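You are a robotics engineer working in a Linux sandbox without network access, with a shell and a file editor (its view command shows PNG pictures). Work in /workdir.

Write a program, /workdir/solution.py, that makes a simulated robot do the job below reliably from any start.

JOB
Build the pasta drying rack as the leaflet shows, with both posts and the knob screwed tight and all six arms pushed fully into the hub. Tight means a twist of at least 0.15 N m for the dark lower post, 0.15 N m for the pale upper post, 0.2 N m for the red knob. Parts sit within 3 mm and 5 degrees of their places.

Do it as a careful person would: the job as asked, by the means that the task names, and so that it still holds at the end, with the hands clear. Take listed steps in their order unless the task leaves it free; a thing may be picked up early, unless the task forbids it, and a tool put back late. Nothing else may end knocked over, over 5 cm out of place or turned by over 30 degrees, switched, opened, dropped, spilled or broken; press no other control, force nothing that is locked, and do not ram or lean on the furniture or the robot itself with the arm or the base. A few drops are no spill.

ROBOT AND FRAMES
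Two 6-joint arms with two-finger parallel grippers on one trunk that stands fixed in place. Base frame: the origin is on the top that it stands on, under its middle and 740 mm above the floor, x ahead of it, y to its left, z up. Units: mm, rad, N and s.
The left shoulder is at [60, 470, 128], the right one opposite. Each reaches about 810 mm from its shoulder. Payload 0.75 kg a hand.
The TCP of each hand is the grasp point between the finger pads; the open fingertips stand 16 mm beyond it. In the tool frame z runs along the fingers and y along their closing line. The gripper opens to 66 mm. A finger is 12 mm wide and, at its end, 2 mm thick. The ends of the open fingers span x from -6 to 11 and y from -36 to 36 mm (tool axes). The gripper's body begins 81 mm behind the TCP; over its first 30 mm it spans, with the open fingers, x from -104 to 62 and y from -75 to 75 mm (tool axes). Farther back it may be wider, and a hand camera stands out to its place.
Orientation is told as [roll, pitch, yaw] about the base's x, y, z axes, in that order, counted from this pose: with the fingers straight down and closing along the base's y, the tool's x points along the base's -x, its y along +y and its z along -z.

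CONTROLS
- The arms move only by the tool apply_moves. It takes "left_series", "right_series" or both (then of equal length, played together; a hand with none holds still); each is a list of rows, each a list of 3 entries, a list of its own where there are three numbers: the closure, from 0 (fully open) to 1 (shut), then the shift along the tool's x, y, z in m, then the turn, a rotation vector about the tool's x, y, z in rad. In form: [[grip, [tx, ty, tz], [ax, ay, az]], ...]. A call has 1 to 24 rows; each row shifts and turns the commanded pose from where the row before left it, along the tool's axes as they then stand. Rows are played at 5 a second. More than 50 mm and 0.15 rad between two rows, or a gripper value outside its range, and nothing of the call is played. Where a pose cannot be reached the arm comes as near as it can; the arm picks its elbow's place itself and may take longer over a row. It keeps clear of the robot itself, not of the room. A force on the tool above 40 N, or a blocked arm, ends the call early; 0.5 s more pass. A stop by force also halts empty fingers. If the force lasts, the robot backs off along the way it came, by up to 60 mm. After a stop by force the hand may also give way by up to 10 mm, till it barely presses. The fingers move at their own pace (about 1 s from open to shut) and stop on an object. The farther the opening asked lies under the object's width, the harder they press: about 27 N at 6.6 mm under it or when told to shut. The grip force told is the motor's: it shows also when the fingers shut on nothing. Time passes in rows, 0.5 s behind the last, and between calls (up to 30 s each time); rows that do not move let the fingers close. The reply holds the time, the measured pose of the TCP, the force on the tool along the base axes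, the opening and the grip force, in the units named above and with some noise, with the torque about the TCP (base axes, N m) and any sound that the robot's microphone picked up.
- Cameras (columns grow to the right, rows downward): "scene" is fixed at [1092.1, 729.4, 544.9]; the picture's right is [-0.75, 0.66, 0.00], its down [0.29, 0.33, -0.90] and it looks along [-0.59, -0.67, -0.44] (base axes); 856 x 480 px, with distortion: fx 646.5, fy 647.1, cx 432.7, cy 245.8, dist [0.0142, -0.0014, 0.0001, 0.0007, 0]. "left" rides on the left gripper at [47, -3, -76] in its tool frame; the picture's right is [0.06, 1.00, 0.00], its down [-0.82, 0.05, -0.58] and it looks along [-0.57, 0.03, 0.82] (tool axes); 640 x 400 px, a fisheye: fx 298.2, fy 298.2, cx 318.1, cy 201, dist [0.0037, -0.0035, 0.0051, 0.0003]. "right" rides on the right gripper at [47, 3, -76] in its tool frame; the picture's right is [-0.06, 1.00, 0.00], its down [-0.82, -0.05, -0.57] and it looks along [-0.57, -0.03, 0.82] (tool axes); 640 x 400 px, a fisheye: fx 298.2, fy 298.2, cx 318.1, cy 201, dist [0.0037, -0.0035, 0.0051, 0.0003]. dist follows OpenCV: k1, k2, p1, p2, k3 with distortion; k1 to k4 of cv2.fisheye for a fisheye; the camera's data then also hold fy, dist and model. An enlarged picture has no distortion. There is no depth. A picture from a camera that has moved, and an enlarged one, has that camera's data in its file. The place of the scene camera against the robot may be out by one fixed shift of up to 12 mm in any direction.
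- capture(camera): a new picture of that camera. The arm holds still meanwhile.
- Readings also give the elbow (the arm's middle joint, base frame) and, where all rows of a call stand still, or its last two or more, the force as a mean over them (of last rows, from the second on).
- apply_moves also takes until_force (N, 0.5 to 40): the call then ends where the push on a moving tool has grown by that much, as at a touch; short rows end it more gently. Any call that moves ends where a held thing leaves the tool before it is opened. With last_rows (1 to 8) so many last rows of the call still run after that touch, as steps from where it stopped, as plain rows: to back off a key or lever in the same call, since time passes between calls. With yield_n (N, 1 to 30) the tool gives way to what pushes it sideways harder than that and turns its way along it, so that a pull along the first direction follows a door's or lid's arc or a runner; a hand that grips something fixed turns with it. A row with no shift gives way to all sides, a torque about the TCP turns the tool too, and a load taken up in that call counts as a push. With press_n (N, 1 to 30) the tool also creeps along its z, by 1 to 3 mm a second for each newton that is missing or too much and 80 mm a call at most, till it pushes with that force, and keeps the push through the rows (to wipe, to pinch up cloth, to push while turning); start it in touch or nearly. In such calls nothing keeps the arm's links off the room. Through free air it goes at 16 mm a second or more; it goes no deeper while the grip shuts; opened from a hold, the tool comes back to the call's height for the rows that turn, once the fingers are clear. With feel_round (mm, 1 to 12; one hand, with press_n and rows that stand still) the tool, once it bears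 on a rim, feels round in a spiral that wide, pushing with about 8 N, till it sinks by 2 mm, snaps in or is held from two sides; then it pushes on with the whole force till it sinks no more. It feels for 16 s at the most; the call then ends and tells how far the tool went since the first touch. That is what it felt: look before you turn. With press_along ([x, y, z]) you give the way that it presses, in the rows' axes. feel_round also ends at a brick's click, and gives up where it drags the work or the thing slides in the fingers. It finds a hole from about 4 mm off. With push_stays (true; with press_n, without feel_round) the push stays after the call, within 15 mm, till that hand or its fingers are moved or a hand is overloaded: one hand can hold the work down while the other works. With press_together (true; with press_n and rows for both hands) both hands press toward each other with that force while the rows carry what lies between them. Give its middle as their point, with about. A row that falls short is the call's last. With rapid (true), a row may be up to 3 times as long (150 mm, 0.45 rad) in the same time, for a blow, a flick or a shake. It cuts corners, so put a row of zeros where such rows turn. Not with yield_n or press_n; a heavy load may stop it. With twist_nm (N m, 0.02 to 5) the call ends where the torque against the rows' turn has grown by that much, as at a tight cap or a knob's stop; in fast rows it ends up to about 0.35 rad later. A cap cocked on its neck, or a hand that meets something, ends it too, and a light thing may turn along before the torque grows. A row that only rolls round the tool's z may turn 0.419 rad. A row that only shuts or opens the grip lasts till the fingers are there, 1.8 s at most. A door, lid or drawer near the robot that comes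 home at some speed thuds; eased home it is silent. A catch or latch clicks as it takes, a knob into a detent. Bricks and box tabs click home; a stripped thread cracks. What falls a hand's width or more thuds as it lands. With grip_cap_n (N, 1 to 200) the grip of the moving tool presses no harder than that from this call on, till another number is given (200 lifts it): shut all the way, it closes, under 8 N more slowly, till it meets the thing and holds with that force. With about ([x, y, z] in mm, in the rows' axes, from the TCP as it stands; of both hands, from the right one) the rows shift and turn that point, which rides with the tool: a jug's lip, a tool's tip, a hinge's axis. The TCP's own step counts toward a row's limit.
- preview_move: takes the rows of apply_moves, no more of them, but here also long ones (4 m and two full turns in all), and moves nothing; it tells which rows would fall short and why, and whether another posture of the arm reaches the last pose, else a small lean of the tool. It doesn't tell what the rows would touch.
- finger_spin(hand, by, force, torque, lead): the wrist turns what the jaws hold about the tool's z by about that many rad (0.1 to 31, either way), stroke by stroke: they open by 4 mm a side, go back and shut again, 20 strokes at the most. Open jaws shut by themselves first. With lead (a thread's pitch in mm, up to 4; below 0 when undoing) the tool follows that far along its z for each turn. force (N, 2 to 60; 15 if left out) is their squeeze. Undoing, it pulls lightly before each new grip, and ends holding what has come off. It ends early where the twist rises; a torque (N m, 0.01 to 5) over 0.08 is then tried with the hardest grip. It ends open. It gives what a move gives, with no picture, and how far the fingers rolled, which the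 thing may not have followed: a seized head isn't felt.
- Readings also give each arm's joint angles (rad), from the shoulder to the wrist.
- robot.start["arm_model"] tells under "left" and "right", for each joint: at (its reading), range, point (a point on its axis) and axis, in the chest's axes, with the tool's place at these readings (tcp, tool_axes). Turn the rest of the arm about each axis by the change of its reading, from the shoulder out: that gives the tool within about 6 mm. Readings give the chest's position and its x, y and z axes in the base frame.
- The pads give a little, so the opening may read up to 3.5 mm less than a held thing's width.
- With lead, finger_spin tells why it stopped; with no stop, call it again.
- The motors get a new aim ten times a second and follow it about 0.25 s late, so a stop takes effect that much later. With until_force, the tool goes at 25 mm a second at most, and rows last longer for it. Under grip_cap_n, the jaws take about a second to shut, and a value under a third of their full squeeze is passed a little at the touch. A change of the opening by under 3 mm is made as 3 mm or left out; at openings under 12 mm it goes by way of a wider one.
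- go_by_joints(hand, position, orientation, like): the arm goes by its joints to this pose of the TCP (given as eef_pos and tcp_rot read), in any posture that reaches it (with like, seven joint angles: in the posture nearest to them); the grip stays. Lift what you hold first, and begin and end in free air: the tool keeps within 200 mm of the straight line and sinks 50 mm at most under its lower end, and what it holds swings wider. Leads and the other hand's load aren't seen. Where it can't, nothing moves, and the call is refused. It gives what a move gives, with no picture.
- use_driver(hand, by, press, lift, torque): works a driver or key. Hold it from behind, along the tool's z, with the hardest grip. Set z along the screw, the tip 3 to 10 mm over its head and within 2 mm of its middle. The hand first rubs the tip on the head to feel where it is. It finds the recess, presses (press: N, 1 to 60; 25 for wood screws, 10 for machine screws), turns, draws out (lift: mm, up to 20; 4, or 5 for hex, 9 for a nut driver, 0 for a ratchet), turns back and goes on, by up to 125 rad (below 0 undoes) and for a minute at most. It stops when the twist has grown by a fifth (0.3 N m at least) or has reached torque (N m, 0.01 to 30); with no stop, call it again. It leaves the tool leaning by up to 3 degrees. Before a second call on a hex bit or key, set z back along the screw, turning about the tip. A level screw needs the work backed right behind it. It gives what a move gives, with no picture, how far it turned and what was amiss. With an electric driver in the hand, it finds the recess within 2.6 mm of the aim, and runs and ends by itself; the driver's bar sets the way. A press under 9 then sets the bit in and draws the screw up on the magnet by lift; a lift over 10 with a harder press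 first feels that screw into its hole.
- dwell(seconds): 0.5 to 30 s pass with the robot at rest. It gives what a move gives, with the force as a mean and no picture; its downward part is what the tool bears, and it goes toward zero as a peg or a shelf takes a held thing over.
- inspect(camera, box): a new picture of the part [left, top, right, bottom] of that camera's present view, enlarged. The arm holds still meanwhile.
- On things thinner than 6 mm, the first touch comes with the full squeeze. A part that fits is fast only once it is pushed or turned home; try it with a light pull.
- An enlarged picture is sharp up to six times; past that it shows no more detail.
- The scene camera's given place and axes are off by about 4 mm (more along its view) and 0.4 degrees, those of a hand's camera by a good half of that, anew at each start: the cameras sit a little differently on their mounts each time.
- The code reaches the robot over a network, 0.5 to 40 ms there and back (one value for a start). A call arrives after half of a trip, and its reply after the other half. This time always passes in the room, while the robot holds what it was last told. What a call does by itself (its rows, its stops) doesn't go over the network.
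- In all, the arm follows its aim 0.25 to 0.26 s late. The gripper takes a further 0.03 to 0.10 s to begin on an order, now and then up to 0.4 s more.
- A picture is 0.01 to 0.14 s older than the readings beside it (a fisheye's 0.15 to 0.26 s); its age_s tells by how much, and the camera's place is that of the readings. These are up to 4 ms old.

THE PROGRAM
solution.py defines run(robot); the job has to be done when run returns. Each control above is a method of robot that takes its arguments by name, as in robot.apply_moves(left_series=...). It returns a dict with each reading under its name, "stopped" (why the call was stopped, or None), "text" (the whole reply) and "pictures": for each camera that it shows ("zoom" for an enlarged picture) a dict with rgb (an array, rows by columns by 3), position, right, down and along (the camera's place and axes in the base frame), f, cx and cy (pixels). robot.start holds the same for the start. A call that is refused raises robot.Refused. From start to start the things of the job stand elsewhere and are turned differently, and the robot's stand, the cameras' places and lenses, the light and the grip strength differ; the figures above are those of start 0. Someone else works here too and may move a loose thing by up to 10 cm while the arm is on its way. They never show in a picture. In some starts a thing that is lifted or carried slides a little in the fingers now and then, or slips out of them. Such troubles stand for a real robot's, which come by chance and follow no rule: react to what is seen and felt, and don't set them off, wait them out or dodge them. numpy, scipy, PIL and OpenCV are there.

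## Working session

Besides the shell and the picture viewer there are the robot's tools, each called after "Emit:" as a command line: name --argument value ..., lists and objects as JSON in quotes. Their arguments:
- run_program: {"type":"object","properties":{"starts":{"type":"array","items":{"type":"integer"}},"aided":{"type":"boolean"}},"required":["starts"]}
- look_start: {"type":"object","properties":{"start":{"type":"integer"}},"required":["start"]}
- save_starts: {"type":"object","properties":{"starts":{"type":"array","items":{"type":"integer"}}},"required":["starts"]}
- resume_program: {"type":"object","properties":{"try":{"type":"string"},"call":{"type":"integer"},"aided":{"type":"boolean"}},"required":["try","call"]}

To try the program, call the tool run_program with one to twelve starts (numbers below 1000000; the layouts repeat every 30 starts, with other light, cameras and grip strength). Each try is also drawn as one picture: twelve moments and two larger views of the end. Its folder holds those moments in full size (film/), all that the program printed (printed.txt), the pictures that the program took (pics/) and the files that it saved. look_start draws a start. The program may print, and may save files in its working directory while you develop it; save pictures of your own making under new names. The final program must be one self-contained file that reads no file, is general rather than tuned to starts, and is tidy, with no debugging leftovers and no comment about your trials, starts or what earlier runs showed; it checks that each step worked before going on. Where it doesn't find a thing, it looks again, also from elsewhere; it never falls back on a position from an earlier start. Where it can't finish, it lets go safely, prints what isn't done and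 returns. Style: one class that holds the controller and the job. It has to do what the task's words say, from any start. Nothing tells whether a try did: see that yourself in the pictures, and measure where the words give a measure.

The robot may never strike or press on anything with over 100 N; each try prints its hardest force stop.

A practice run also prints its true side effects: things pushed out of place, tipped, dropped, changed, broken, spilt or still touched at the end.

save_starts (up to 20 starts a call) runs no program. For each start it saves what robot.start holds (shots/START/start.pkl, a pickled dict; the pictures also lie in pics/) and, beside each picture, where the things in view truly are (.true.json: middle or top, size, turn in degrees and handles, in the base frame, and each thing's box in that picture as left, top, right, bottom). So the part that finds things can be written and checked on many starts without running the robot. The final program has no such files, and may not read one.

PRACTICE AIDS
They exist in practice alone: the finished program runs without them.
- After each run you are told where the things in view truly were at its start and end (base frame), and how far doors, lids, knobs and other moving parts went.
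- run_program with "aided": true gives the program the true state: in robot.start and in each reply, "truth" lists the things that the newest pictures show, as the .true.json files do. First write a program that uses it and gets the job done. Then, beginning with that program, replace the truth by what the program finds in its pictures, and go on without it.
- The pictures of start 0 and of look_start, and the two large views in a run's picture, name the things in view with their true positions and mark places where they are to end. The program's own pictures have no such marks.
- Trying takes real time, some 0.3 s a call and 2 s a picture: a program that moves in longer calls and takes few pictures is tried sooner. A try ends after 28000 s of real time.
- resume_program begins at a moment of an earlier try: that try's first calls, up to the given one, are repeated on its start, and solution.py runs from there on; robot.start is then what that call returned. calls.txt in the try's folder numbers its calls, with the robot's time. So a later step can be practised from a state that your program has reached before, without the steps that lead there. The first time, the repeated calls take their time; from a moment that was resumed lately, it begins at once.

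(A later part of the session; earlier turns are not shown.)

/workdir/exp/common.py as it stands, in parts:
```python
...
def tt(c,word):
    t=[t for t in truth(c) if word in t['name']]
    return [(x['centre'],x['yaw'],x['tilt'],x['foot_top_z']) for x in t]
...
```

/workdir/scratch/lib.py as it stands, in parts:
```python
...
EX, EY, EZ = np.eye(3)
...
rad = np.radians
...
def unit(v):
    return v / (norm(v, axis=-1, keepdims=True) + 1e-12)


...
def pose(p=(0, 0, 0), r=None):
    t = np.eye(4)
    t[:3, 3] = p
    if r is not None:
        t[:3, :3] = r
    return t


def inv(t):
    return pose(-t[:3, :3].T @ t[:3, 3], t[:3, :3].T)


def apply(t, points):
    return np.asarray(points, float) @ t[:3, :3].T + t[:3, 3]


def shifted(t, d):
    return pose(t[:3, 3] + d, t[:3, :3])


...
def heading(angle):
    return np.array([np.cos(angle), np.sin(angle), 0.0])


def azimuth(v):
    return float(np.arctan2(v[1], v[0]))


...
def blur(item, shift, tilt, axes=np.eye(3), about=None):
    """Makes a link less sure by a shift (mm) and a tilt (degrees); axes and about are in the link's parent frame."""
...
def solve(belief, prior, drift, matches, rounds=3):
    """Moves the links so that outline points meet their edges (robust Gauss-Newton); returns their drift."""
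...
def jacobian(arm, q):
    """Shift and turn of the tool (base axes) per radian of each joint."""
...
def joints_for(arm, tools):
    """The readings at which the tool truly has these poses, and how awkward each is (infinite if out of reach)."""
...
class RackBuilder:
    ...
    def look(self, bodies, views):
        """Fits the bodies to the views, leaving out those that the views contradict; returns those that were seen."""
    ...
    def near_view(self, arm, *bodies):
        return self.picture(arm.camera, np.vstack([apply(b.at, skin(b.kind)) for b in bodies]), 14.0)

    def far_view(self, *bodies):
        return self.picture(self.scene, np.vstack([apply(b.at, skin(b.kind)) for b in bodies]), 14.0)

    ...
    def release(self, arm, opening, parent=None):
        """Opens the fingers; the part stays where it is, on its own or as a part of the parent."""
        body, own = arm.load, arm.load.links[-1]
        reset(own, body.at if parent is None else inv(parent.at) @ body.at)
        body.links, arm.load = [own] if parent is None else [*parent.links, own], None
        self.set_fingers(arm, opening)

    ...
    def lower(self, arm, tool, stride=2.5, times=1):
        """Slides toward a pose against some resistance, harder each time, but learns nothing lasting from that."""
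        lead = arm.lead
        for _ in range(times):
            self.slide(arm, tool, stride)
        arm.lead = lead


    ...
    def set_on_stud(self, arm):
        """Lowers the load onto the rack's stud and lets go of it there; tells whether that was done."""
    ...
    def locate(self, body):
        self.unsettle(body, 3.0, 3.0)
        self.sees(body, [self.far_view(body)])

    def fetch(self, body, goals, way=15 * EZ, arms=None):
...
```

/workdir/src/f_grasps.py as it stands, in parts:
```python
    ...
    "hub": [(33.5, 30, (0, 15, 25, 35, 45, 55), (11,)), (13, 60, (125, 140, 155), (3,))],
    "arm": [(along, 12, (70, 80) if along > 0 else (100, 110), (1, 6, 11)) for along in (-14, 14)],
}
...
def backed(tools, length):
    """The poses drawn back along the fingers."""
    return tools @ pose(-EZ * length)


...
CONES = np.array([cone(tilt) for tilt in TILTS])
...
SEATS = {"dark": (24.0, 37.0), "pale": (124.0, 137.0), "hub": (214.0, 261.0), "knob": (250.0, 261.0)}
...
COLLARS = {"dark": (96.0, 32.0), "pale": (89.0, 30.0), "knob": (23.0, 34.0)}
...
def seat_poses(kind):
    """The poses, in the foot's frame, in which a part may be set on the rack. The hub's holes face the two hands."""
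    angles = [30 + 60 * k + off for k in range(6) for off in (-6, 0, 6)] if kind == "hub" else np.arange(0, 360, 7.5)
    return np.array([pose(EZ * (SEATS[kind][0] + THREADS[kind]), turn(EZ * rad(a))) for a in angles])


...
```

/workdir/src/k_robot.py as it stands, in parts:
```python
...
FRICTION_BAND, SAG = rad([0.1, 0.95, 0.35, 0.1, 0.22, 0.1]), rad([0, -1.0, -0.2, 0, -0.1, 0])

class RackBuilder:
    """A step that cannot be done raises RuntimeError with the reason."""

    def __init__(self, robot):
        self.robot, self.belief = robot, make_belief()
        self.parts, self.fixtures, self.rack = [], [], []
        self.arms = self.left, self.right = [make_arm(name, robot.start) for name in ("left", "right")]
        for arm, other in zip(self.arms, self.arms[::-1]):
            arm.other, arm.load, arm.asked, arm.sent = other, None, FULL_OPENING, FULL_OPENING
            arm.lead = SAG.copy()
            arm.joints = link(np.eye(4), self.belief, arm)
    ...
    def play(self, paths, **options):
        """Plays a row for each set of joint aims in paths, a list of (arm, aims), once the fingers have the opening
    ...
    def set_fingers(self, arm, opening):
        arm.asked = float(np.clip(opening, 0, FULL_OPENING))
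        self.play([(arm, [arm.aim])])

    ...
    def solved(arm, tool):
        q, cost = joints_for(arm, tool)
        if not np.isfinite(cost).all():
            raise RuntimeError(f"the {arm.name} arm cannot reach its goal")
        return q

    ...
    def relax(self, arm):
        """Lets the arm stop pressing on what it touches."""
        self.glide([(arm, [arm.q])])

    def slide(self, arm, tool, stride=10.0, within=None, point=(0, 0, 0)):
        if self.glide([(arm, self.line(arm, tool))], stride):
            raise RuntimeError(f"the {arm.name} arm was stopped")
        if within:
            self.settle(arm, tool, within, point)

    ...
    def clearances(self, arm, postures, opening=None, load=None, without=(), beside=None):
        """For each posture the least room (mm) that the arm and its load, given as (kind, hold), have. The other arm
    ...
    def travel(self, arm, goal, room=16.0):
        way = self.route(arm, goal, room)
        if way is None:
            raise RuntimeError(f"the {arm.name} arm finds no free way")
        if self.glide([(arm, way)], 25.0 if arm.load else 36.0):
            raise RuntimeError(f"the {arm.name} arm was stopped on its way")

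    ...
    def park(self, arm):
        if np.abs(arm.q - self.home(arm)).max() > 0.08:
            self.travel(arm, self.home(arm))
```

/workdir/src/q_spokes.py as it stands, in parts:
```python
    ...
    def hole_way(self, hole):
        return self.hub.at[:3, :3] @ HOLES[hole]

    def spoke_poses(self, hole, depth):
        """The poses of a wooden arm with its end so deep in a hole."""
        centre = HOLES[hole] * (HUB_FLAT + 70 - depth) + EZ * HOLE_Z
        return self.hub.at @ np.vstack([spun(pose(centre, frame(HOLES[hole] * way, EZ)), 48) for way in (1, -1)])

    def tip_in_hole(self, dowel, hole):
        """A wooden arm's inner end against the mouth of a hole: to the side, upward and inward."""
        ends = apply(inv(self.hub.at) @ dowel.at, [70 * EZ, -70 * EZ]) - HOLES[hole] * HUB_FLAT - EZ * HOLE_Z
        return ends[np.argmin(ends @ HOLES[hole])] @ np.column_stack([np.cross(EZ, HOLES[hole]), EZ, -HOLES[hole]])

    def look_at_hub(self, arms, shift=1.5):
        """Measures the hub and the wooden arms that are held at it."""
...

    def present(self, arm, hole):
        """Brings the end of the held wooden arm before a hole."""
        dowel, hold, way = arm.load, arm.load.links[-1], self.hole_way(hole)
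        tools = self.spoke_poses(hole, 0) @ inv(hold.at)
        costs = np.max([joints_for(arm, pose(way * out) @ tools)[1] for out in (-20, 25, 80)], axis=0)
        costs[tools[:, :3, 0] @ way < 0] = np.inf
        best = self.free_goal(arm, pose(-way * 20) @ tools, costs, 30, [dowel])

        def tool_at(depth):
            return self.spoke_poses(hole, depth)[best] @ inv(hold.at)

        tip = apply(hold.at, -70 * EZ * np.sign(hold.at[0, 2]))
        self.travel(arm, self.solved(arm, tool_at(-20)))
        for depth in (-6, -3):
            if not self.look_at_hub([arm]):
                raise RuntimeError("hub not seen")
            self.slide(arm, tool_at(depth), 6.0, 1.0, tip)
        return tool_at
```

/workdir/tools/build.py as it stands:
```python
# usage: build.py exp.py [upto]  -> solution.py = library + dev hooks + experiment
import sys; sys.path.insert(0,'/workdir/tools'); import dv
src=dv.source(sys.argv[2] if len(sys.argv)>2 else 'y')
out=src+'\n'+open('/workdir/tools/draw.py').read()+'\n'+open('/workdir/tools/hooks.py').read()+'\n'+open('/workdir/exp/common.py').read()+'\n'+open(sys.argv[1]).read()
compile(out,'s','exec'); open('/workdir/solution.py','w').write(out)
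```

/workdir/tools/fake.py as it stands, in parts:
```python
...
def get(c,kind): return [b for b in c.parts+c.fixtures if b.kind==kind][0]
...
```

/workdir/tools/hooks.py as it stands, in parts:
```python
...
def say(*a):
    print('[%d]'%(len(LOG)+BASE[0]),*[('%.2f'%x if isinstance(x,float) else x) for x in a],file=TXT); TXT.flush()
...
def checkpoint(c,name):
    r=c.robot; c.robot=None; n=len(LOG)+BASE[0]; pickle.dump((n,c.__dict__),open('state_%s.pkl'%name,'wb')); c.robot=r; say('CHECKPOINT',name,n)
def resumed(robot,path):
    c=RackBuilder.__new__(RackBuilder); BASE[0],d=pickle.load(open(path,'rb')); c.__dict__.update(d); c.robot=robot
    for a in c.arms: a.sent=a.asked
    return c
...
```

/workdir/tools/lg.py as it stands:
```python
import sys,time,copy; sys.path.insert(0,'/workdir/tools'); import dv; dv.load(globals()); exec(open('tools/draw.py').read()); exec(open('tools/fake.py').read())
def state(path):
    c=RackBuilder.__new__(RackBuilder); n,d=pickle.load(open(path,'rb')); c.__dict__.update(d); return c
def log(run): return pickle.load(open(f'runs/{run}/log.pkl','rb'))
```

```bash
cd /workdir; cut -c1-260 runs/022_start0/log.txt | grep -v '  look' | grep -v '  end' | head -150
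```

```text
[233] grasp left 0.91 12 24.00 55.00 [93.93 -0.   65.67] [ 0.56  0.   -0.83]
[256] hover [ -0.37   0.08 139.8 ] [-0.28 -0.19]
[259] down [  0.68   1.21 130.36] [-0.14 -0.25] [-1.1  1.9  3.3]
[261] True
[263] [([447.0, 0.0, 198.0], 157.0, 0, [129.0, 266.0])] [([447.0, 0.0, 19.0], -155.0, 0, [0.0, 37.0])]
[266] grasp right 1.46 30 54.00 45.00 [-20.69  -0.    34.69] [ 0.69  0.01 -0.72]
[301] hover [ -0.3    0.12 269.07] [-0.2  -0.15]
[305] down [  0.03  -0.02 220.65] [-0.37 -0.32] [10.6 11.   7. ]
[307] True
[309] [([446.0, -1.0, 237.0], -157.0, 0, [219.0, 255.0])] [([447.0, 0.0, 19.0], -155.0, 0, [0.0, 37.0])]
[310] CHECKPOINT hub 310
[312] grasp left 0.39 12 36.00 80.00 [-10.79  -0.     3.43] [-0.17  0.   -0.98]
[346] before True hub [443.58   3.88 219.64] yaw 83.6
[346]      left tip [-0.4   0.79 -3.24] hold [-10.81   0.05   2.48] dir [11.25 99.36 -0.52] F [ 6.4 -5.7  2.9] op 8.50
[349] in 6 True hub [443.73   4.08 219.69] yaw 83.6
[349]      left tip [0.25 0.28 1.15] hold [-10.79   0.06   2.39] dir [11.31 99.36 -0.19] F [-4.2  4.9 -4.1] op 8.50
[352] in 9 True hub [443.72   4.14 219.7 ] yaw 83.8
[352]      left tip [0.45 0.25 4.83] hold [-10.64   0.06   2.44] dir [11.39 99.35  0.09] F [-5.3  5.6 -4.9] op 8.50
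[355] in 12 True hub [443.69   3.41 219.77] yaw 83.6
[355]      left tip [0.35 0.34 6.29] hold [-10.94   0.03   2.41] dir [12.48 99.22 -0.29] F [1.2 1.2 0.6] op 8.50
[358] in 15 True hub [443.7    3.41 219.79] yaw 83.4
[358]      left tip [0.32 0.36 6.19] hold [-10.82   0.01   2.17] dir [12.72 99.19 -0.45] F [-9.2 12.  -7.6] op 8.50
[361] in 18 True hub [444.38   1.64 220.13] yaw 82.7
[361]      left tip [0.31 0.3  6.17] hold [-10.5    0.03   1.93] dir [12.97 99.14 -1.63] F [-8.9 12.9 -7.3] op 8.50
[364] [([460.0, 91.0, 232.0], 82.0, 8, [224.0, 240.0]), ([555.0, -255.0, 23.0], 98.0, 11, [16.0, 30.0]), ([571.0, 338.0, 23.0], 90.0, 11, [16.0, 30.0]), ([605.0, -248.0, 23.0], 98.0, 11, [16.0, 30.0]), ([621.0, 338.0, 23.0], 90.0, 11, [16.0, 30.0]), ([654.0, -
[365] grasp right 0.58 12 36.00 100.00 [-10.79   0.     3.43] [-0.17 -0.   -0.98]
[397] before True hub [444.09   3.12 220.39] yaw 81.2
[397]      right tip [-0.08  0.76 -3.12] hold [-10.58  -0.06   3.24] dir [15.5  98.79  0.76] F [-5.4 -4.9 -4.1] op 8.90
[400] in 6 True hub [444.41   3.31 220.47] yaw 81.1
[400]      right tip [0.62 1.43 1.46] hold [-10.33  -0.06   3.2 ] dir [15.64 98.77  0.69] F [-5.  -5.7 -2.9] op 8.90
[403] in 9 True hub [444.66   3.53 220.57] yaw 81.1
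[403]      right tip [0.45 0.73 2.78] hold [-10.69  -0.06   3.02] dir [15.17 98.84  0.69] F [ -6.2 -10.5  -6.8] op 8.50
[406] in 12 True hub [444.81   3.77 220.94] yaw 81.2
[406]      right tip [-0.49  0.46  6.2 ] hold [-10.7   -0.06   2.85] dir [14.67 98.91  1.17] F [-3.3 -5.7 -3.1] op 8.50
[409] in 15 True hub [444.45   3.36 221.31] yaw 80.8
[409]      right tip [-0.57  0.42 11.38] hold [-10.69  -0.1    2.83] dir [14.76 98.89  1.55] F [-3.3 -5.5 -3.2] op 8.50
[412] in 18 True hub [444.58   3.4  221.34] yaw 80.9
[412]      right tip [-0.47 -0.06 13.17] hold [-10.88  -0.09   2.87] dir [15.17 98.84  1.03] F [-5.4 -8.1 -4. ] op 8.50
[415] in 21 True hub [444.9    3.59 221.19] yaw 80.9
[415]      right tip [-0.35  0.16 17.98] hold [-10.92  -0.09   3.03] dir [15.01 98.86  1.36] F [-2.3 -4.8 -2.8] op 8.50
[418] in 24 True hub [445.11   3.92 221.18] yaw 80.9
[418]      right tip [-0.37  0.31 18.86] hold [-11.03  -0.09   3.07] dir [15.73 98.76  0.15] F [ -8.3 -10.2  -5.2] op 8.50
[421] in 27 True hub [445.73   4.91 221.19] yaw 80.9
[421]      right tip [-0.29  0.39 19.02] hold [-11.12  -0.11   2.84] dir [14.81 98.89  0.88] F [-5.6 -9.  -4.8] op 8.50
[424] [([461.0, 92.0, 233.0], 82.0, 8, [225.0, 241.0]), ([435.0, -81.0, 233.0], 81.0, 29, [225.0, 242.0]), ([571.0, 338.0, 23.0], 90.0, 11, [16.0, 30.0]), ([607.0, -248.0, 23.0], 98.0, 11, [16.0, 30.0]), ([621.0, 338.0, 23.0], 90.0, 11, [16.0, 30.0]), ([657.0,
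[424] CHECKPOINT entered 424
[425]   moved [np.float64(-0.6), np.float64(0.1)] 
[428] both 4 True hub [446.05   4.64 221.56] yaw 80.6
[428]      left tip [-0.08  0.57  6.97] hold [-11.15   0.01   1.43] dir [13.36 99.08 -1.94] F [-2.1  5.3 -0.1] op 8.10
[428]      right tip [-0.12  0.41 19.  ] hold [-11.13  -0.1    2.56] dir [14.04 99.    1.49] F [ -9.3 -13.7  -6.9] op 8.50
[429]   moved [np.float64(-1.8), np.float64(1.2)] 
[432] both 8 True hub [448.75   5.14 222.26] yaw 80.9
[432]      left tip [0.06 0.55 7.28] hold [-11.27  -0.02   1.17] dir [13.42 99.06 -2.82] F [-0.3 10.2 -0.8] op 8.10
[432]      right tip [-0.23  0.43 19.35] hold [-11.41  -0.07   2.19] dir [13.47 99.05  2.61] F [ -7.6 -13.8  -6. ] op 8.50
[433]   moved [np.float64(-1.0), np.float64(2.4)] 
[436] both 12 True hub [449.84   4.58 222.63] yaw 81.2
[436]      left tip [0.11 0.85 7.4 ] hold [-11.26  -0.02   0.63] dir [14.16 98.88 -4.69] F [-7.3 17.4 -6.4] op 8.10
[436]      right tip [-0.09  0.35 19.39] hold [-10.24  -0.11   0.94] dir [12.89 99.04  4.98] F [-11.  -21.1  -8.2] op 8.10
[437]   moved [np.float64(-0.9), np.float64(5.3)] 
[440] both 16 True hub [451.31   4.67 223.33] yaw 82.4
[440]      left tip [0.42 1.17 7.48] hold [-10.88   0.02  -0.24] dir [14.85 98.63 -7.13] F [ 1.1 10.9  0.2] op 8.10
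[440]      right tip [ 0.2   0.43 20.23] hold [-8.62 -0.12 -0.25] dir [12.09 99.1   5.75] F [ -5.3 -16.6  -4.9] op 7.80
[441]   moved [np.float64(-1.4), np.float64(7.5)] 
[447] both 20 False hub [454.92   8.81 223.05] yaw 82.4
[447]      left tip [ 2.12 10.75 10.55] hold [-10.34   0.02  -2.47] dir [ 17.9   97.56 -12.69] F [-4.7 29.7 -7.5] op 7.80
[447]      right tip [ 0.33  5.21 17.79] hold [-8.59 -0.12 -0.25] dir [12.33 99.03  6.44] F [ -7.  -27.   -4.8] op 7.80
[448]   STOP stopped in row 9 (right hand): the force on the tool passed its limit at 40 N (the readings are from after the stop) (hand on the other arm); the commanded pose is now the measured one
[448]   moved [np.float64(-1.8), np.float64(9.9)] 
[454] both 24 False hub [455.38   9.56 223.  ] yaw 82.4
[454]      left tip [ 2.13 13.75  9.74] hold [-9.65 -0.02 -2.69] dir [ 19.99  96.86 -14.81] F [ 1.7 -1.4  1.6] op 7.80
[454]      right tip [ 0.38 10.36 19.36] hold [-8.59 -0.12 -0.25] dir [11.91 99.03  7.11] F [-0.3 -0.2  0.3] op 7.40
[456] [([474.0, 94.0, 240.0], 78.0, 12, [223.0, 257.0]), ([447.0, -78.0, 242.0], 83.0, 31, [227.0, 257.0]), ([571.0, 338.0, 23.0], 90.0, 11, [16.0, 30.0]), ([607.0, -248.0, 23.0], 98.0, 11, [16.0, 30.0]), ([621.0, 338.0, 23.0], 90.0, 11, [16.0, 30.0]), ([657.0
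[460]   SOUND heard thud
[462] [([485.0, 126.0, 6.0], -2.0, 70, [-2.0, 14.0]), ([460.0, -88.0, 221.0], 99.0, 35, [201.0, 241.0]), ([571.0, 338.0, 23.0], 90.0, 11, [16.0, 30.0]), ([607.0, -248.0, 23.0], 98.0, 11, [16.0, 30.0]), ([621.0, 338.0, 23.0], 90.0, 11, [16.0, 30.0]), ([657.0, -
[463] released [array([ 3.6 , 14.59, 10.39]), array([-0.47, 11.54, 18.8 ])]
[463] CHECKPOINT released 463
[476]   moved [np.float64(7.6), np.float64(5.8)] 
[479] end 8 [array([ 3.6 , 14.59, 10.39]), array([ 0.15,  1.73, 17.99])] [450.22  11.34 222.9 ] [array([-9.7,  7.1, -6.4]), array([-3.8, -4.4, -2.8])]
[480]   moved [np.float64(11.2), np.float64(11.4)] 
[483] end 12 [array([ 3.6 , 14.59, 10.39]), array([-2.26,  0.81, 17.71])] [447.86   8.57 222.17] [array([-8.6,  6.4, -6.1]), array([-2.5, -4. , -2.8])]
[484]   moved [np.float64(15.9), np.float64(14.6)] 
[487] end 16 [array([ 3.6 , 14.59, 10.39]), array([-1.59,  1.34, 17.61])] [446.89   7.57 221.74] [array([0.2, 0. , 1.2]), array([-6.9, -7.8, -7.3])]
[488]   moved [np.float64(19.9), np.float64(19.1)] 
[491] end 20 [array([ 3.6 , 14.59, 10.39]), array([-0.8 ,  1.62, 17.33])] [446.42   6.76 221.48] [array([-6.5,  4.4, -5.5]), array([-4.2, -3.2, -1.9])]
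[492]   moved [np.float64(24.1), np.float64(24.4)] 
[495] end 24 [array([ 3.6 , 14.59, 10.39]), array([-0.37,  1.73, 17.36])] [445.94   6.2  221.32] [array([-8. ,  6.5, -7. ]), array([-1.1, -1. , -2.6])]
[496]   moved [np.float64(28.2), np.float64(27.4)] 
[499] end 28 [array([ 3.6 , 14.59, 10.39]), array([ 0.42,  1.99, 17.34])] [444.76   4.96 220.95] [array([-8.9,  7.6, -7. ]), array([-3.1, -4.2, -2.3])]
[500]   moved [np.float64(32.0), np.float64(31.9)] 
[503] end 32 [array([ 3.6 , 14.59, 10.39]), array([ 1.15,  2.15, 17.11])] [443.91   3.99 220.66] [array([-1.6,  2.1, -1.3]), array([-3.2, -4.9, -3.4])]
[504]   moved [np.float64(35.8), np.float64(35.6)] 
[507] end 36 [array([ 3.6 , 14.59, 10.39]), array([ 1.91,  2.3 , 16.63])] [443.05   3.19 220.4 ] [array([-7.8,  6. , -6.9]), array([-4.5, -4.8, -3.8])]
[508]   moved [np.float64(39.4), np.float64(39.9)] 
[511] end 40 [array([ 3.6 , 14.59, 10.39]), array([ 2.06,  2.3 , 16.43])] [443.22   3.38 220.45] [array([-7.5,  6. , -6.1]), array([-5.5, -5.9, -5.7])]
[512]   moved [np.float64(43.3), np.float64(42.4)] 
[515] end 44 [array([ 3.6 , 14.59, 10.39]), array([ 2.31,  2.33, 16.21])] [443.23   3.46 220.48] [array([-10.5,   8.3,  -7. ]), array([-3.2, -3. , -1.9])]
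[516]   moved [np.float64(48.4), np.float64(46.5)] 
[519] end 48 [array([ 3.6 , 14.59, 10.39]), array([ 2.45,  2.33, 15.97])] [443.1    3.33 220.42] [array([-0.5,  2.2, -1.7]), array([-3.7, -3.5, -1.4])]
[520]   moved [np.float64(51.7), np.float64(50.9)] 
[523] end 52 [array([ 3.6 , 14.59, 10.39]), array([ 2.79,  2.36, 15.45])] [443.01   3.18 220.39] [array([-5.7,  5.3, -5.3]), array([-5. , -6.3, -3.9])]
[524]   moved [np.float64(56.3), np.float64(55.1)] 
[527] end 56 [array([ 3.6 , 14.59, 10.39]), array([ 2.89,  2.27, 14.8 ])] [442.77   2.86 220.29] [array([-5.2,  4.4, -4.2]), array([-5.2, -6.2, -4.3])]
[528]   moved [np.float64(60.0), np.float64(58.7)] 
[531] end 60 [array([ 3.6 , 14.59, 10.39]), array([ 3.19,  2.27, 14.08])] [442.66   2.73 220.23] [array([-6. ,  6. , -3.9]), array([-3.7, -2.5, -2.6])]
[533] [([485.0, 130.0, 6.0], -2.0, 32, [-2.0, 14.0]), ([460.0, -88.0, 221.0], 99.0, 35, [201.0, 241.0]), ([571.0, 338.0, 23.0], 90.0, 11, [16.0, 30.0]), ([607.0, -248.0, 23.0], 98.0, 11, [16.0, 30.0]), ([621.0, 338.0, 23.0], 90.0, 11, [16.0, 30.0]), ([657.0, -
[534]   moved [np.float64(0.6), np.float64(0.5)] 
[536] [([485.0, 130.0, 6.0], -2.0, 32, [-2.0, 14.0]), ([460.0, -88.0, 221.0], 99.0, 35, [201.0, 241.0]), ([571.0, 338.0, 23.0], 90.0, 11, [16.0, 30.0]), ([607.0, -248.0, 23.0], 98.0, 11, [16.0, 30.0]), ([621.0, 338.0, 23.0], 90.0, 11, [16.0, 30.0]), ([657.0, -
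[536] real 540.35
```

```bash
cd /workdir/runs/022_start0 && python3 - <<'EOF'
import cv2,numpy as np
ims=[cv2.imread(f'look_{n:04d}.jpg') for n in (361,421,440)]
w=max(i.shape[1] for i in ims); ims=[np.pad(i,((0,0),(0,w-i.shape[1]),(0,0))) for i in ims]
im=np.vstack(ims); cv2.imwrite('/workdir/scratch/v.jpg',cv2.resize(im,None,fx=0.8,fy=0.8))
EOF
```

```text
(no output)
```

View /workdir/scratch/v.jpg

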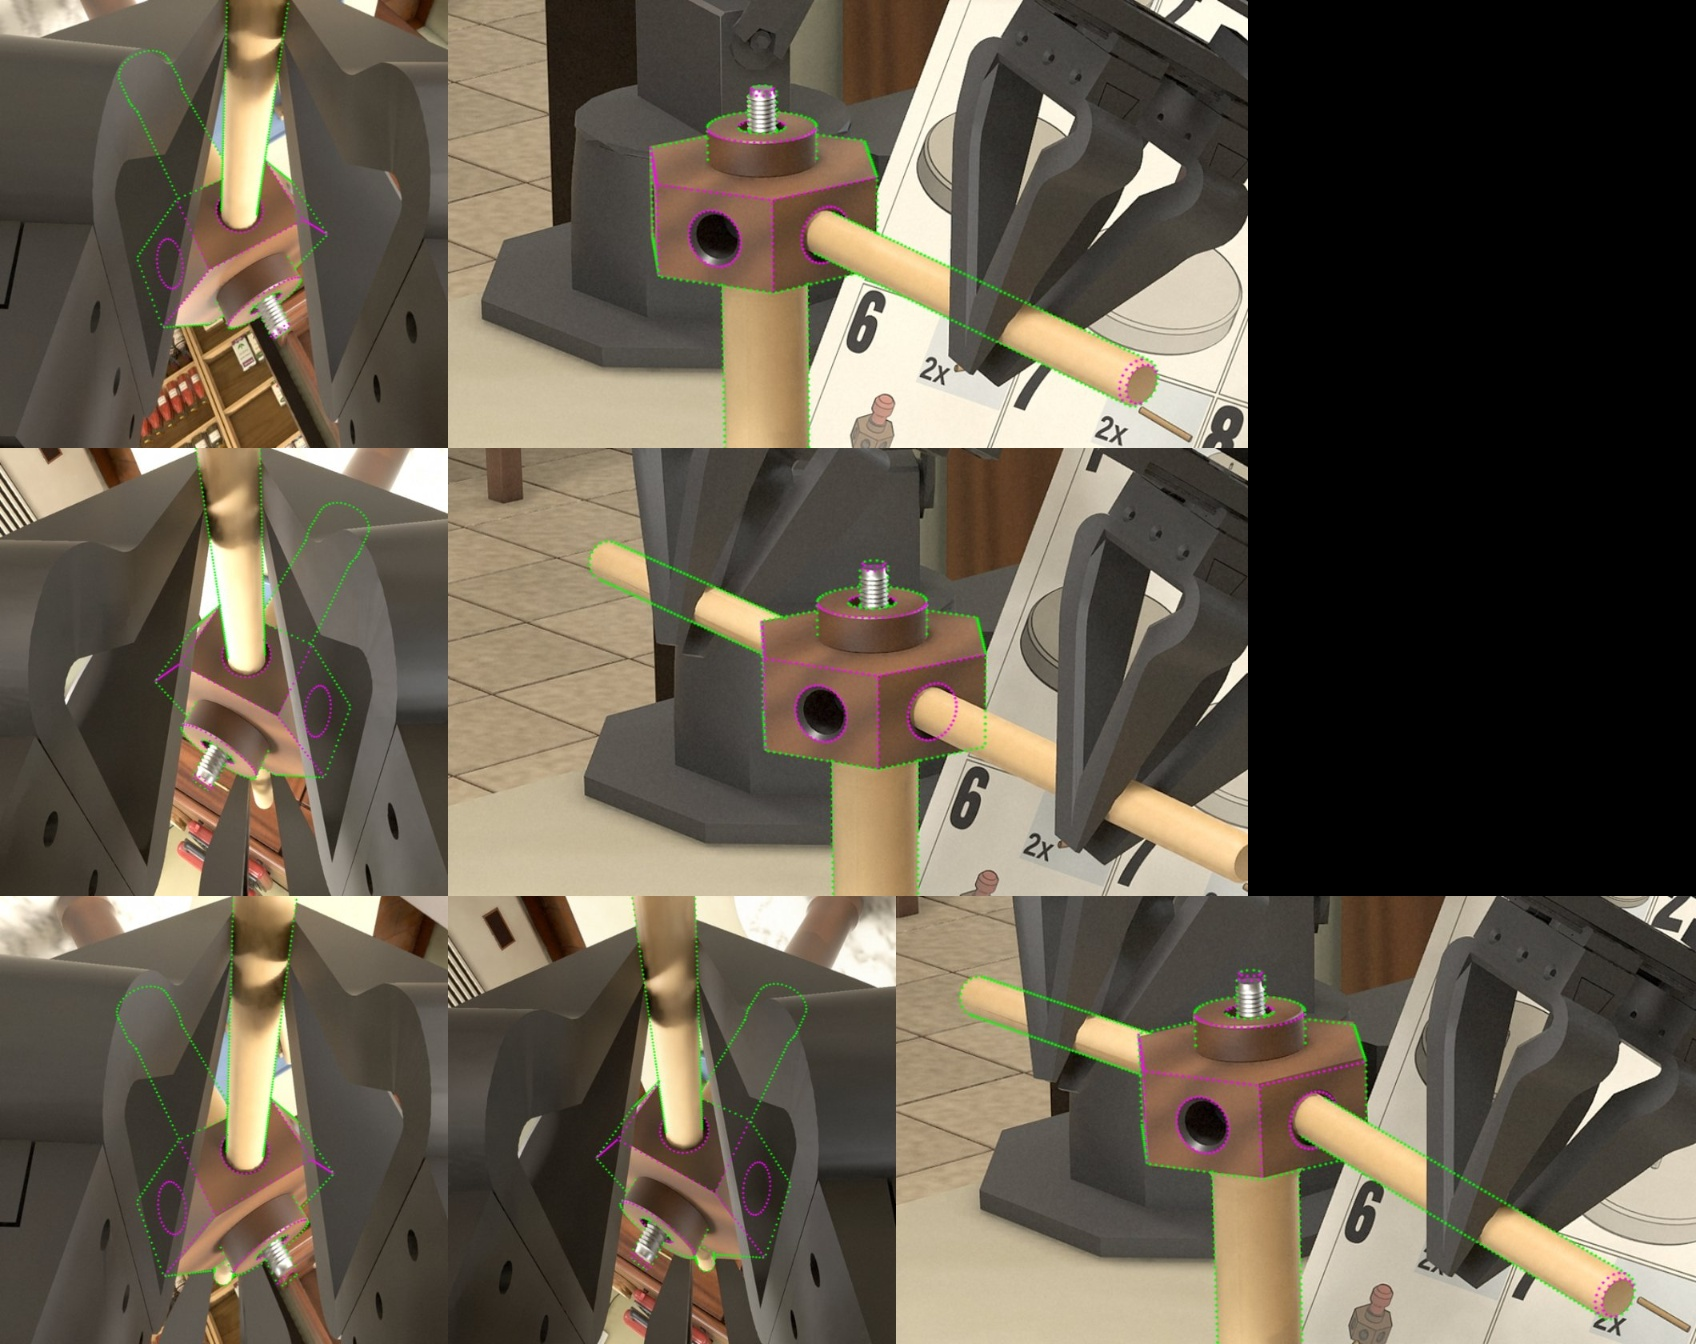

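```bash
cd /workdir
cat > scratch/k1.py <<'EOF'
exec(open('tools/lg.py').read())
np.set_printoptions(precision=3,suppress=True,linewidth=220)
c=state('runs/022_start0/state_hub.pkl')
L=[d for r in ('022_start0','021_start0') for d in log(r) if d['call']=='apply_moves' and not d.get('stopped')]
print([k for k in L[0] if 'force' in k or 'torque' in k])
for i,a in enumerate(c.arms):
    X=[];Y=[]
    for d in L:
        if a.name+'_series' not in d['kw']: continue
        q=d['q'][i]; J=jacobian(a,q); w=np.r_[np.array(d[a.name+'_ft_force'])/1000,d[a.name+'_torque']]
        X.append(d['aim'][i]-q); Y.append(J.T@w)
    X=np.array(X);Y=np.array(Y); print(a.name,len(X))
    for j in range(6):
        A=np.c_[X[:,j],np.ones(len(X))]; s=np.linalg.lstsq(A,Y[:,j],rcond=None)[0]; print(j,s,'res %.3f'%(A@s-Y[:,j]).std(),'sd %.3f'%Y[:,j].std(),'range',np.degrees([X[:,j].min(),X[:,j].max()]),Y[:,j].min().round(2),Y[:,j].max().round(2))
EOF
python3 scratch/k1.py
```

```text
['left_ft_force', 'left_torque', 'left_grasp_force', 'right_ft_force', 'right_torque', 'right_grasp_force']
left 309
0 [-157.719    0.513] res 2.218 sd 2.369 range [-2.423  0.913] -6.6 8.25
1 [-9.614  0.496] res 1.693 sd 1.701 range [-2.118  3.541] -5.84 4.18
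2 [-2.659  1.357] res 3.058 sd 3.059 range [-8.443  0.54 ] -6.66 6.44
3 [-12.098  -0.15 ] res 0.388 sd 0.393 range [-0.973  0.784] -1.09 1.52
4 [9.039 1.342] res 2.730 sd 2.732 range [-0.899  3.356] -6.12 5.26
5 [ 2.987 -0.014] res 0.063 sd 0.070 range [-2.43   1.086] -0.25 0.37
right 142
0 [-113.174   -0.431] res 0.748 sd 0.899 range [-0.469  1.428] -5.36 2.22
1 [-13.298   0.306] res 1.469 sd 1.478 range [-2.189  0.564] -7.0 4.11
2 [-63.068  -0.566] res 2.567 sd 2.620 range [-1.863 -0.019] -4.8 6.49
3 [-19.68    0.099] res 0.258 sd 0.271 range [-0.512  0.687] -0.68 0.98
4 [-165.192    1.253] res 1.434 sd 1.686 range [-0.605  0.976] -3.25 4.72
5 [-1.567 -0.016] res 0.045 sd 0.046 range [-0.807  0.79 ] -0.29 0.11
```

```bash
cd /workdir && cat > scratch/k2.py <<'EOF'
exec(open('tools/lg.py').read())
np.set_printoptions(precision=2,suppress=True,linewidth=220)
c=state('runs/022_start0/state_hub.pkl')
L={d['n']:d for d in log('022_start0')}
for i,a in enumerate(c.arms):
    dvec=np.array([0.13,0.99,0])*a.side
    for n in (347,350,353,356,359,362,398,401,404,407,410,413,416,419,422,425,429,433,437,441,448,457,458):
        d=L[n]
        if a.name+'_series' not in d['kw']: continue
        q=d['q'][i]; J=jacobian(a,q); t=np.cross(EZ,heading(q[0])); F=np.array(d[a.name+'_ft_force'])
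        print(a.name[0],n,'aim-q-lead',np.degrees(d['aim'][i]-q-L[424]['lead'][i]),'F %.1f'%(F@t/(dvec@t)),F,'T',np.array(d[a.name+'_torque']),'pos',np.array(d[a.name+'_eef_pos']))
    print('tau per 10N',J[:3].T@(-dvec)*0.01,np.degrees(q))
EOF
python3 scratch/k2.py
```

```text
l 347 aim-q-lead [-0.13  0.45 -0.36  0.03 -0.03 -0.16] F 0.7 [-4.2  4.9 -4.1] T [-0.24 -0.17 -0.07] pos [455.9 108.3 235.1]
l 350 aim-q-lead [ 0.01  0.33 -0.1  -0.11 -0.28 -0.08] F 0.3 [-5.3  5.6 -4.9] T [-0.2  -0.14 -0.06] pos [455.4 104.3 235.2]
l 353 aim-q-lead [-0.1   0.38 -0.2  -0.44 -0.3  -0.21] F 2.2 [1.2 1.2 0.6] T [ 0.28  0.22 -0.02] pos [456.2 102.6 235.1]
l 356 aim-q-lead [-0.31  0.53 -0.43 -0.56 -0.39 -0.23] F 2.4 [-9.2 12.  -7.6] T [-0.1  -0.28 -0.11] pos [456.4 102.4 234.8]
l 359 aim-q-lead [-0.47  0.41 -0.31 -0.64 -0.4  -0.15] F 3.4 [-8.9 12.9 -7.3] T [-0.12 -0.18 -0.12] pos [457.7 100.3 234.4]
l 362 aim-q-lead [-0.05 -0.01  0.01 -0.36 -0.09 -0.25] F 2.0 [ 7.  -4.9  5.3] T [ 0.17  0.23 -0.13] pos [458.8 101.5 234.3]
l 425 aim-q-lead [-0.35  0.37 -0.03 -0.33 -0.53 -0.43] F 2.8 [-2.1  5.3 -0.1] T [0.33 0.25 0.05] pos [460.2 102.8 235. ]
l 429 aim-q-lead [-0.84  0.4  -0.16 -0.94 -0.57 -0.23] F 8.8 [-0.3 10.2 -0.8] T [ 0.1   0.12 -0.13] pos [462.9 102.9 234.7]
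l 433 aim-q-lead [-1.15  0.25  0.05 -1.06 -0.99 -0.4 ] F 8.9 [-7.3 17.4 -6.4] T [-0.25 -0.16 -0.2 ] pos [464.9 101.8 234.1]
l 437 aim-q-lead [-1.54  0.4  -0.36 -1.19 -0.82 -0.27] F 10.7 [ 1.1 10.9  0.2] T [ 0.34  0.22 -0.03] pos [466.5 101.4 233.3]
l 441 aim-q-lead [-2.26  0.32  0.01 -1.   -0.73 -0.81] F 22.3 [-4.7 29.7 -7.5] T [-3.13  0.05 -2.25] pos [471.7 101.3 235.9]
l 448 aim-q-lead [-2.79  0.92 -0.46 -0.98 -0.14 -1.58] F 0.3 [ 1.7 -1.4  1.6] T [-0.1  -0.07 -0.13] pos [474.1 101.7 238.2]
l 457 aim-q-lead [ 0.07  0.03  0.03 -0.13 -0.1  -0.32] F 0.1 [ 0.4 -0.3 -7.7] T [-0.07 -0.12 -0.08] pos [473.8 101.7 238.6]
tau per 10N [-4.58  0.67 -0.96 -1.35 -1.19 -0.  ] [-45.1   17.68  70.54  11.12  59.94  49.21]
r 398 aim-q-lead [ 0.17  0.33 -0.04 -0.1  -0.12  0.2 ] F -1.1 [-5.  -5.7 -2.9] T [-0.12  0.05 -0.03] pos [ 428.  -105.3  237.6]
r 401 aim-q-lead [ 0.29  0.44 -0.24 -0.12 -0.22  0.21] F 2.8 [ -6.2 -10.5  -6.8] T [ 0.17 -0.11  0.1 ] pos [ 428.2 -104.   237. ]
r 404 aim-q-lead [ 0.15  0.14  0.2   0.07 -0.68 -0.02] F 1.6 [-3.3 -5.7 -3.1] T [-0.08  0.14 -0.02] pos [ 428.7 -100.4  236.8]
r 407 aim-q-lead [ 0.18  0.16  0.18 -0.35 -0.34  0.18] F 1.3 [-3.3 -5.5 -3.2] T [ 0.14 -0.05  0.11] pos [428.7 -95.7 236.9]
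r 410 aim-q-lead [ 0.06  0.32 -0.18  0.08 -0.26 -0.12] F 0.9 [-5.4 -8.1 -4. ] T [0.1  0.02 0.06] pos [428.8 -94.  236.7]
r 413 aim-q-lead [ 0.04  0.07  0.14  0.13 -0.13 -0.14] F 2.0 [-2.3 -4.8 -2.8] T [ 0.2  -0.07  0.08] pos [430.  -89.2 236.6]
r 416 aim-q-lead [ 0.07  0.35 -0.04  0.12 -0.32 -0.11] F -1.5 [ -8.3 -10.2  -5.2] T [ 0.08 -0.03  0.11] pos [429.6 -88.1 237.6]
r 419 aim-q-lead [ 0.34  0.51 -0.42 -0.01 -0.24  0.24] F 1.6 [-5.6 -9.  -4.8] T [-0.01 -0.03  0.09] pos [430.8 -87.2 236.6]
r 422 aim-q-lead [ 0.03  0.01  0.03 -0.11 -0.08 -0.03] F 0.6 [-3.  -4.6 -4.4] T [ 0.14 -0.17  0.06] pos [430.7 -87.4 236.5]
r 425 aim-q-lead [ 0.31  0.47 -0.29 -0.   -0.46  0.31] F 1.2 [ -9.3 -13.7  -6.9] T [ 0.1  -0.19  0.2 ] pos [432.1 -87.4 236.7]
r 429 aim-q-lead [ 0.65  0.57 -0.55  0.33 -0.55  0.13] F 4.2 [ -7.6 -13.8  -6. ] T [ 0.05 -0.23  0.18] pos [435.3 -86.8 236.5]
r 433 aim-q-lead [ 1.02  0.29 -0.41  0.26 -0.95  0.3 ] F 7.6 [-11.  -21.1  -8.2] T [ 0.08 -0.29  0.22] pos [438.  -85.9 234.2]
r 437 aim-q-lead [ 1.32  0.22 -0.5   0.44 -0.81  0.55] F 11.6 [ -5.3 -16.6  -4.9] T [-0.01 -0.03  0.17] pos [441.6 -83.1 233.5]
r 441 aim-q-lead [ 1.7   0.52 -0.22  0.3  -0.84  0.96] F 21.6 [ -7.  -27.   -4.8] T [ 3.13 -0.51  2.32] pos [445.2 -81.2 237.7]
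r 448 aim-q-lead [ 1.85  1.09 -0.49  0.23 -0.61  1.3 ] F -0.3 [-0.3 -0.2  0.3] T [ 0.16 -0.13  0.18] pos [446.3 -78.7 242. ]
r 458 aim-q-lead [ 0.15  0.02  0.32 -0.3  -0.4   0.5 ] F -2.0 [ -7.   -7.8 -10. ] T [-0.02 -0.24  0.2 ] pos [446.1 -79.6 243.3]
tau per 10N [ 3.32  1.01 -1.23  0.9  -1.73 -0.  ] [ 53.33  21.79  63.29 -23.95  71.48 -33.25]
```

```bash
cd /workdir
python3 - <<'EOF'
def sub(path,a,b,n=1):
    s=open(path).read(); assert s.count(a)>=1,(path,a); open(path,'w').write(s.replace(a,b) if n==0 else s.replace(a,b,n))
sub('src/k_robot.py','''

class RackBuilder''','''STIFFNESS = np.array([190, 190, 190, 90, 90, 30]) * 1000.0


class RackBuilder''')
sub('src/k_robot.py','''    def slide(self''','''    def exert(self, efforts):
        """Each arm, given as (arm, tool, force), keeps to the line through a tool pose and pushes along it."""
        paths = []
        for arm, tool, force in efforts:
            way = unit(force)
            goal = self.solved(arm, shifted(tool, way * (way @ (arm.joints.at - tool)[:3, 3])))
            slope = jacobian(arm, goal)
            onward = np.clip(np.linalg.solve(slope, np.r_[way, 0, 0, 0]) / 0.0005, -1, 1) * (arm.load is not None)
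            arm.lead = arm.lead + 0.4 * np.clip(goal - arm.q, -0.02, 0.02)
            aim = goal + arm.lead + onward * FRICTION_BAND + force @ slope[:3] / STIFFNESS
            paths.append((arm, list(np.linspace(arm.aim, aim, 4)[1:]) + [aim] * 2))
        return self.play(paths)

    def slide(self''')
sub('src/q_spokes.py','''    def present(self''','''    def steady(self, arm, way, beside):
        """Grips the rack's top so that it bears a push along the way, clear of the other arm's postures."""
        top = self.rack[[b.kind for b in self.rack].index("hub") + (self.knob in self.rack)] if False else self.top
        height, width = COLLARS[top.kind]
        cones = CONES.reshape(-1, 4, 4)
        q, costs = joints_for(arm, pose(apply(top.at, EZ * height)) @ cones)
        costs += 4 * (1 - np.abs(cones[:, :3, 1] @ way))
        order = np.argsort(costs)[:np.isfinite(costs).sum()]
        room = self.clearances(arm, q[order], width + 24, None, [top], beside)
        say('steady', len(order), room.max(), np.sort(costs[order][room > 12])[:3])
        grasp = cones[order[np.argmax(room > 12)]]
        say('  at', np.degrees(azimuth(-grasp[:3, 2])), np.degrees(np.arccos(-grasp[2, 2])), np.degrees(np.arccos(abs(grasp[:3, 1] @ way))))
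        arm.asked = width + 24
        self.travel(arm, self.solved(arm, backed(pose(apply(top.at, EZ * height)) @ grasp, 14)))
        self.look_at_hub([arm])
        self.slide(arm, pose(apply(top.at, EZ * height)) @ grasp, 6.0, 1.5)
        self.set_fingers(arm, 0.0)

    def present(self''')
sub('src/q_spokes.py','''        top = self.rack[[b.kind for b in self.rack].index("hub") + (self.knob in self.rack)] if False else self.top
''','''        top = self.top
''')
sub('src/q_spokes.py','''        self.travel(arm, self.solved(arm, tool_at(-20)))
''','''        self.steady(arm.other, way, self.solved(arm, np.array([tool_at(depth) for depth in (-20, 0, 22)])))
        self.travel(arm, self.solved(arm, tool_at(-20)), 12.0)
''')
sub('src/f_grasps.py','''(70, 80) if along > 0 else (100, 110)''','''(70,) if along > 0 else (110,)''')
EOF
cat > exp/e19.py <<'EOF'
OVERLAY=True
def main(robot):
    c=resumed(robot,'/workdir/runs/017_start0/state_dark.pkl')
    for b in (c.pale,c.hub):
        if b is c.hub: SEATS['hub']=(219.6,266.6)
        c.locate(b); a=c.fetch(b,c.foot.at@seat_poses(b.kind)); ok=c.set_on_stud(a); say(ok); say(tt(c,b.kind),tt(c,'foot'))
        if not ok: raise RuntimeError('not set')
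        c.park(a)
    checkpoint(c,'hub'); c.top=c.hub; COLLARS['hub']=(35,30)
    blur(c.hub.links[-1],0.1,(0,0,5)); c.look(c.rack,[c.far_view(c.hub,c.pale)])
    for a,az in ((c.left,90),(c.right,-90),(c.left,150)):
        h=int(np.argmax([c.hole_way(k)@heading(rad(az)) for k in range(6)]))
        d=min([b for b in c.dowels if b.at[1,3]*a.side>0 and b.at[2,3]<50],key=lambda b:b.at[0,3])
        def status(tag):
            ok=c.look_at_hub([a]); w=c.hole_way(h); t=np.cross(EZ,heading(a.q[0])); ax=d.at[:3,2]*np.sign(d.at[:3,2]@w)
            say(tag,ok,'hub',c.hub.at[:3,3].round(1),'yaw %.1f'%np.degrees(azimuth(w)),'tip',c.tip_in_hole(d,h).round(1),'hold',(inv(a.joints.at)@d.at)[[0,2],3].round(1),'ang',np.degrees([ax@np.cross(EZ,w),ax[2]]).round(1),'F %.1f'%(a.force@t/(w@t)),'op',a.opening,a.other.opening)
        c.locate(d); c.fetch(d,c.spoke_poses(h,15),c.hole_way(h)*95,[a])
        tool_at=c.present(a,h); status('before')
        c.lower(a,tool_at(5),4.0); status('in'); tool,held,w=a.joints.at,a.other.joints.at,c.hole_way(h); leads=[x.lead for x in c.arms]
        for F in (2,4,7,10,13,16,19,22,25,28,31):
            r=c.exert([(a,tool,-w*F),(a.other,held,w*F)]); status('push %d'%F)
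            if r or abs((inv(a.joints.at)@d.at)[0,3])<2: break
        for F in (12,1): c.exert([(a,tool,-w*F),(a.other,held,w*F)])
        status('eased')
        for x,l in zip(c.arms,leads): x.lead=l
        c.relax(a); c.relax(a.other)
        c.release(a,30,c.hub); c.rack.append(d); blur(d.links[-1],1,2); c.slide(a,backed(a.joints.at,35))
        c.look([c.hub,d],[c.far_view(c.hub,d),c.near_view(a,c.hub,d)]); say('released',c.tip_in_hole(d,h),np.degrees(d.at[2,2]),[t for t in tt(c,'arm') if t[0][2]>100 or t[0][2]<15],tt(c,'hub'))
        c.set_fingers(a.other,54); c.slide(a.other,backed(a.other.joints.at,30)); c.park(a.other); c.park(a)
EOF
python3 tools/build.py exp/e19.py
```

```text
(no output)
```

Emit:
resume_program --try "017_start0" --call 232 --aided true

```text
start 0: the program ran to its end; ended at 930 s after 397 calls; force stops 0; side effects: none; picture: runs/023_start0/film.png
truly, at the start (base frame, mm): marble foot middle [563.0, 69.0, 19.0], turned -149.0 degrees; six-sided hub middle [469.0, -221.0, 23.0], turned 98.0 degrees; wooden arm middle [521.0, 338.0, 23.0], turned 90.0 degrees; wooden arm middle [556.0, -254.0, 23.0], turned 98.0 degrees; wooden arm middle [571.0, 338.0, 23.0], turned 90.0 degrees; wooden arm middle [605.0, -247.0, 23.0], turned 98.0 degrees; wooden arm middle [621.0, 338.0, 23.0], turned 90.0 degrees; wooden arm middle [655.0, -240.0, 23.0], turned 98.0 degrees; dark lower post middle [478.0, -321.0, 62.0], turned 98.0 degrees; pale upper post middle [407.0, 370.0, 20.0], turned -91.0 degrees; red knob middle [353.0, 332.0, 17.0], turned -30.0 degrees; pasta drying rack leaflet middle [218.0, 25.0, 133.0], turned 93.0 degrees; blue parts tray middle [524.0, 338.0, 12.0], turned 90.0 degrees
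truly, at the end (base frame, mm): marble foot middle [447.0, -2.0, 19.0], turned -156.0 degrees; six-sided hub middle [448.0, -2.0, 237.0], turned -144.0 degrees; wooden arm middle [435.0, 88.0, 236.0], turned 99.0 degrees; wooden arm middle [455.0, -92.0, 220.0], turned 95.0 degrees; wooden arm middle [322.0, 20.0, 6.0], turned 94.0 degrees; wooden arm middle [606.0, -248.0, 23.0], turned 98.0 degrees; wooden arm middle [621.0, 338.0, 23.0], turned 90.0 degrees; wooden arm middle [655.0, -241.0, 23.0], turned 98.0 degrees; dark lower post middle [447.0, -2.0, 81.0], turned -135.0 degrees; pale upper post middle [447.0, -2.0, 198.0], turned 163.0 degrees; red knob middle [353.0, 332.0, 17.0], turned -30.0 degrees; blue parts tray middle [525.0, 338.0, 12.0], turned 90.0 degrees
```

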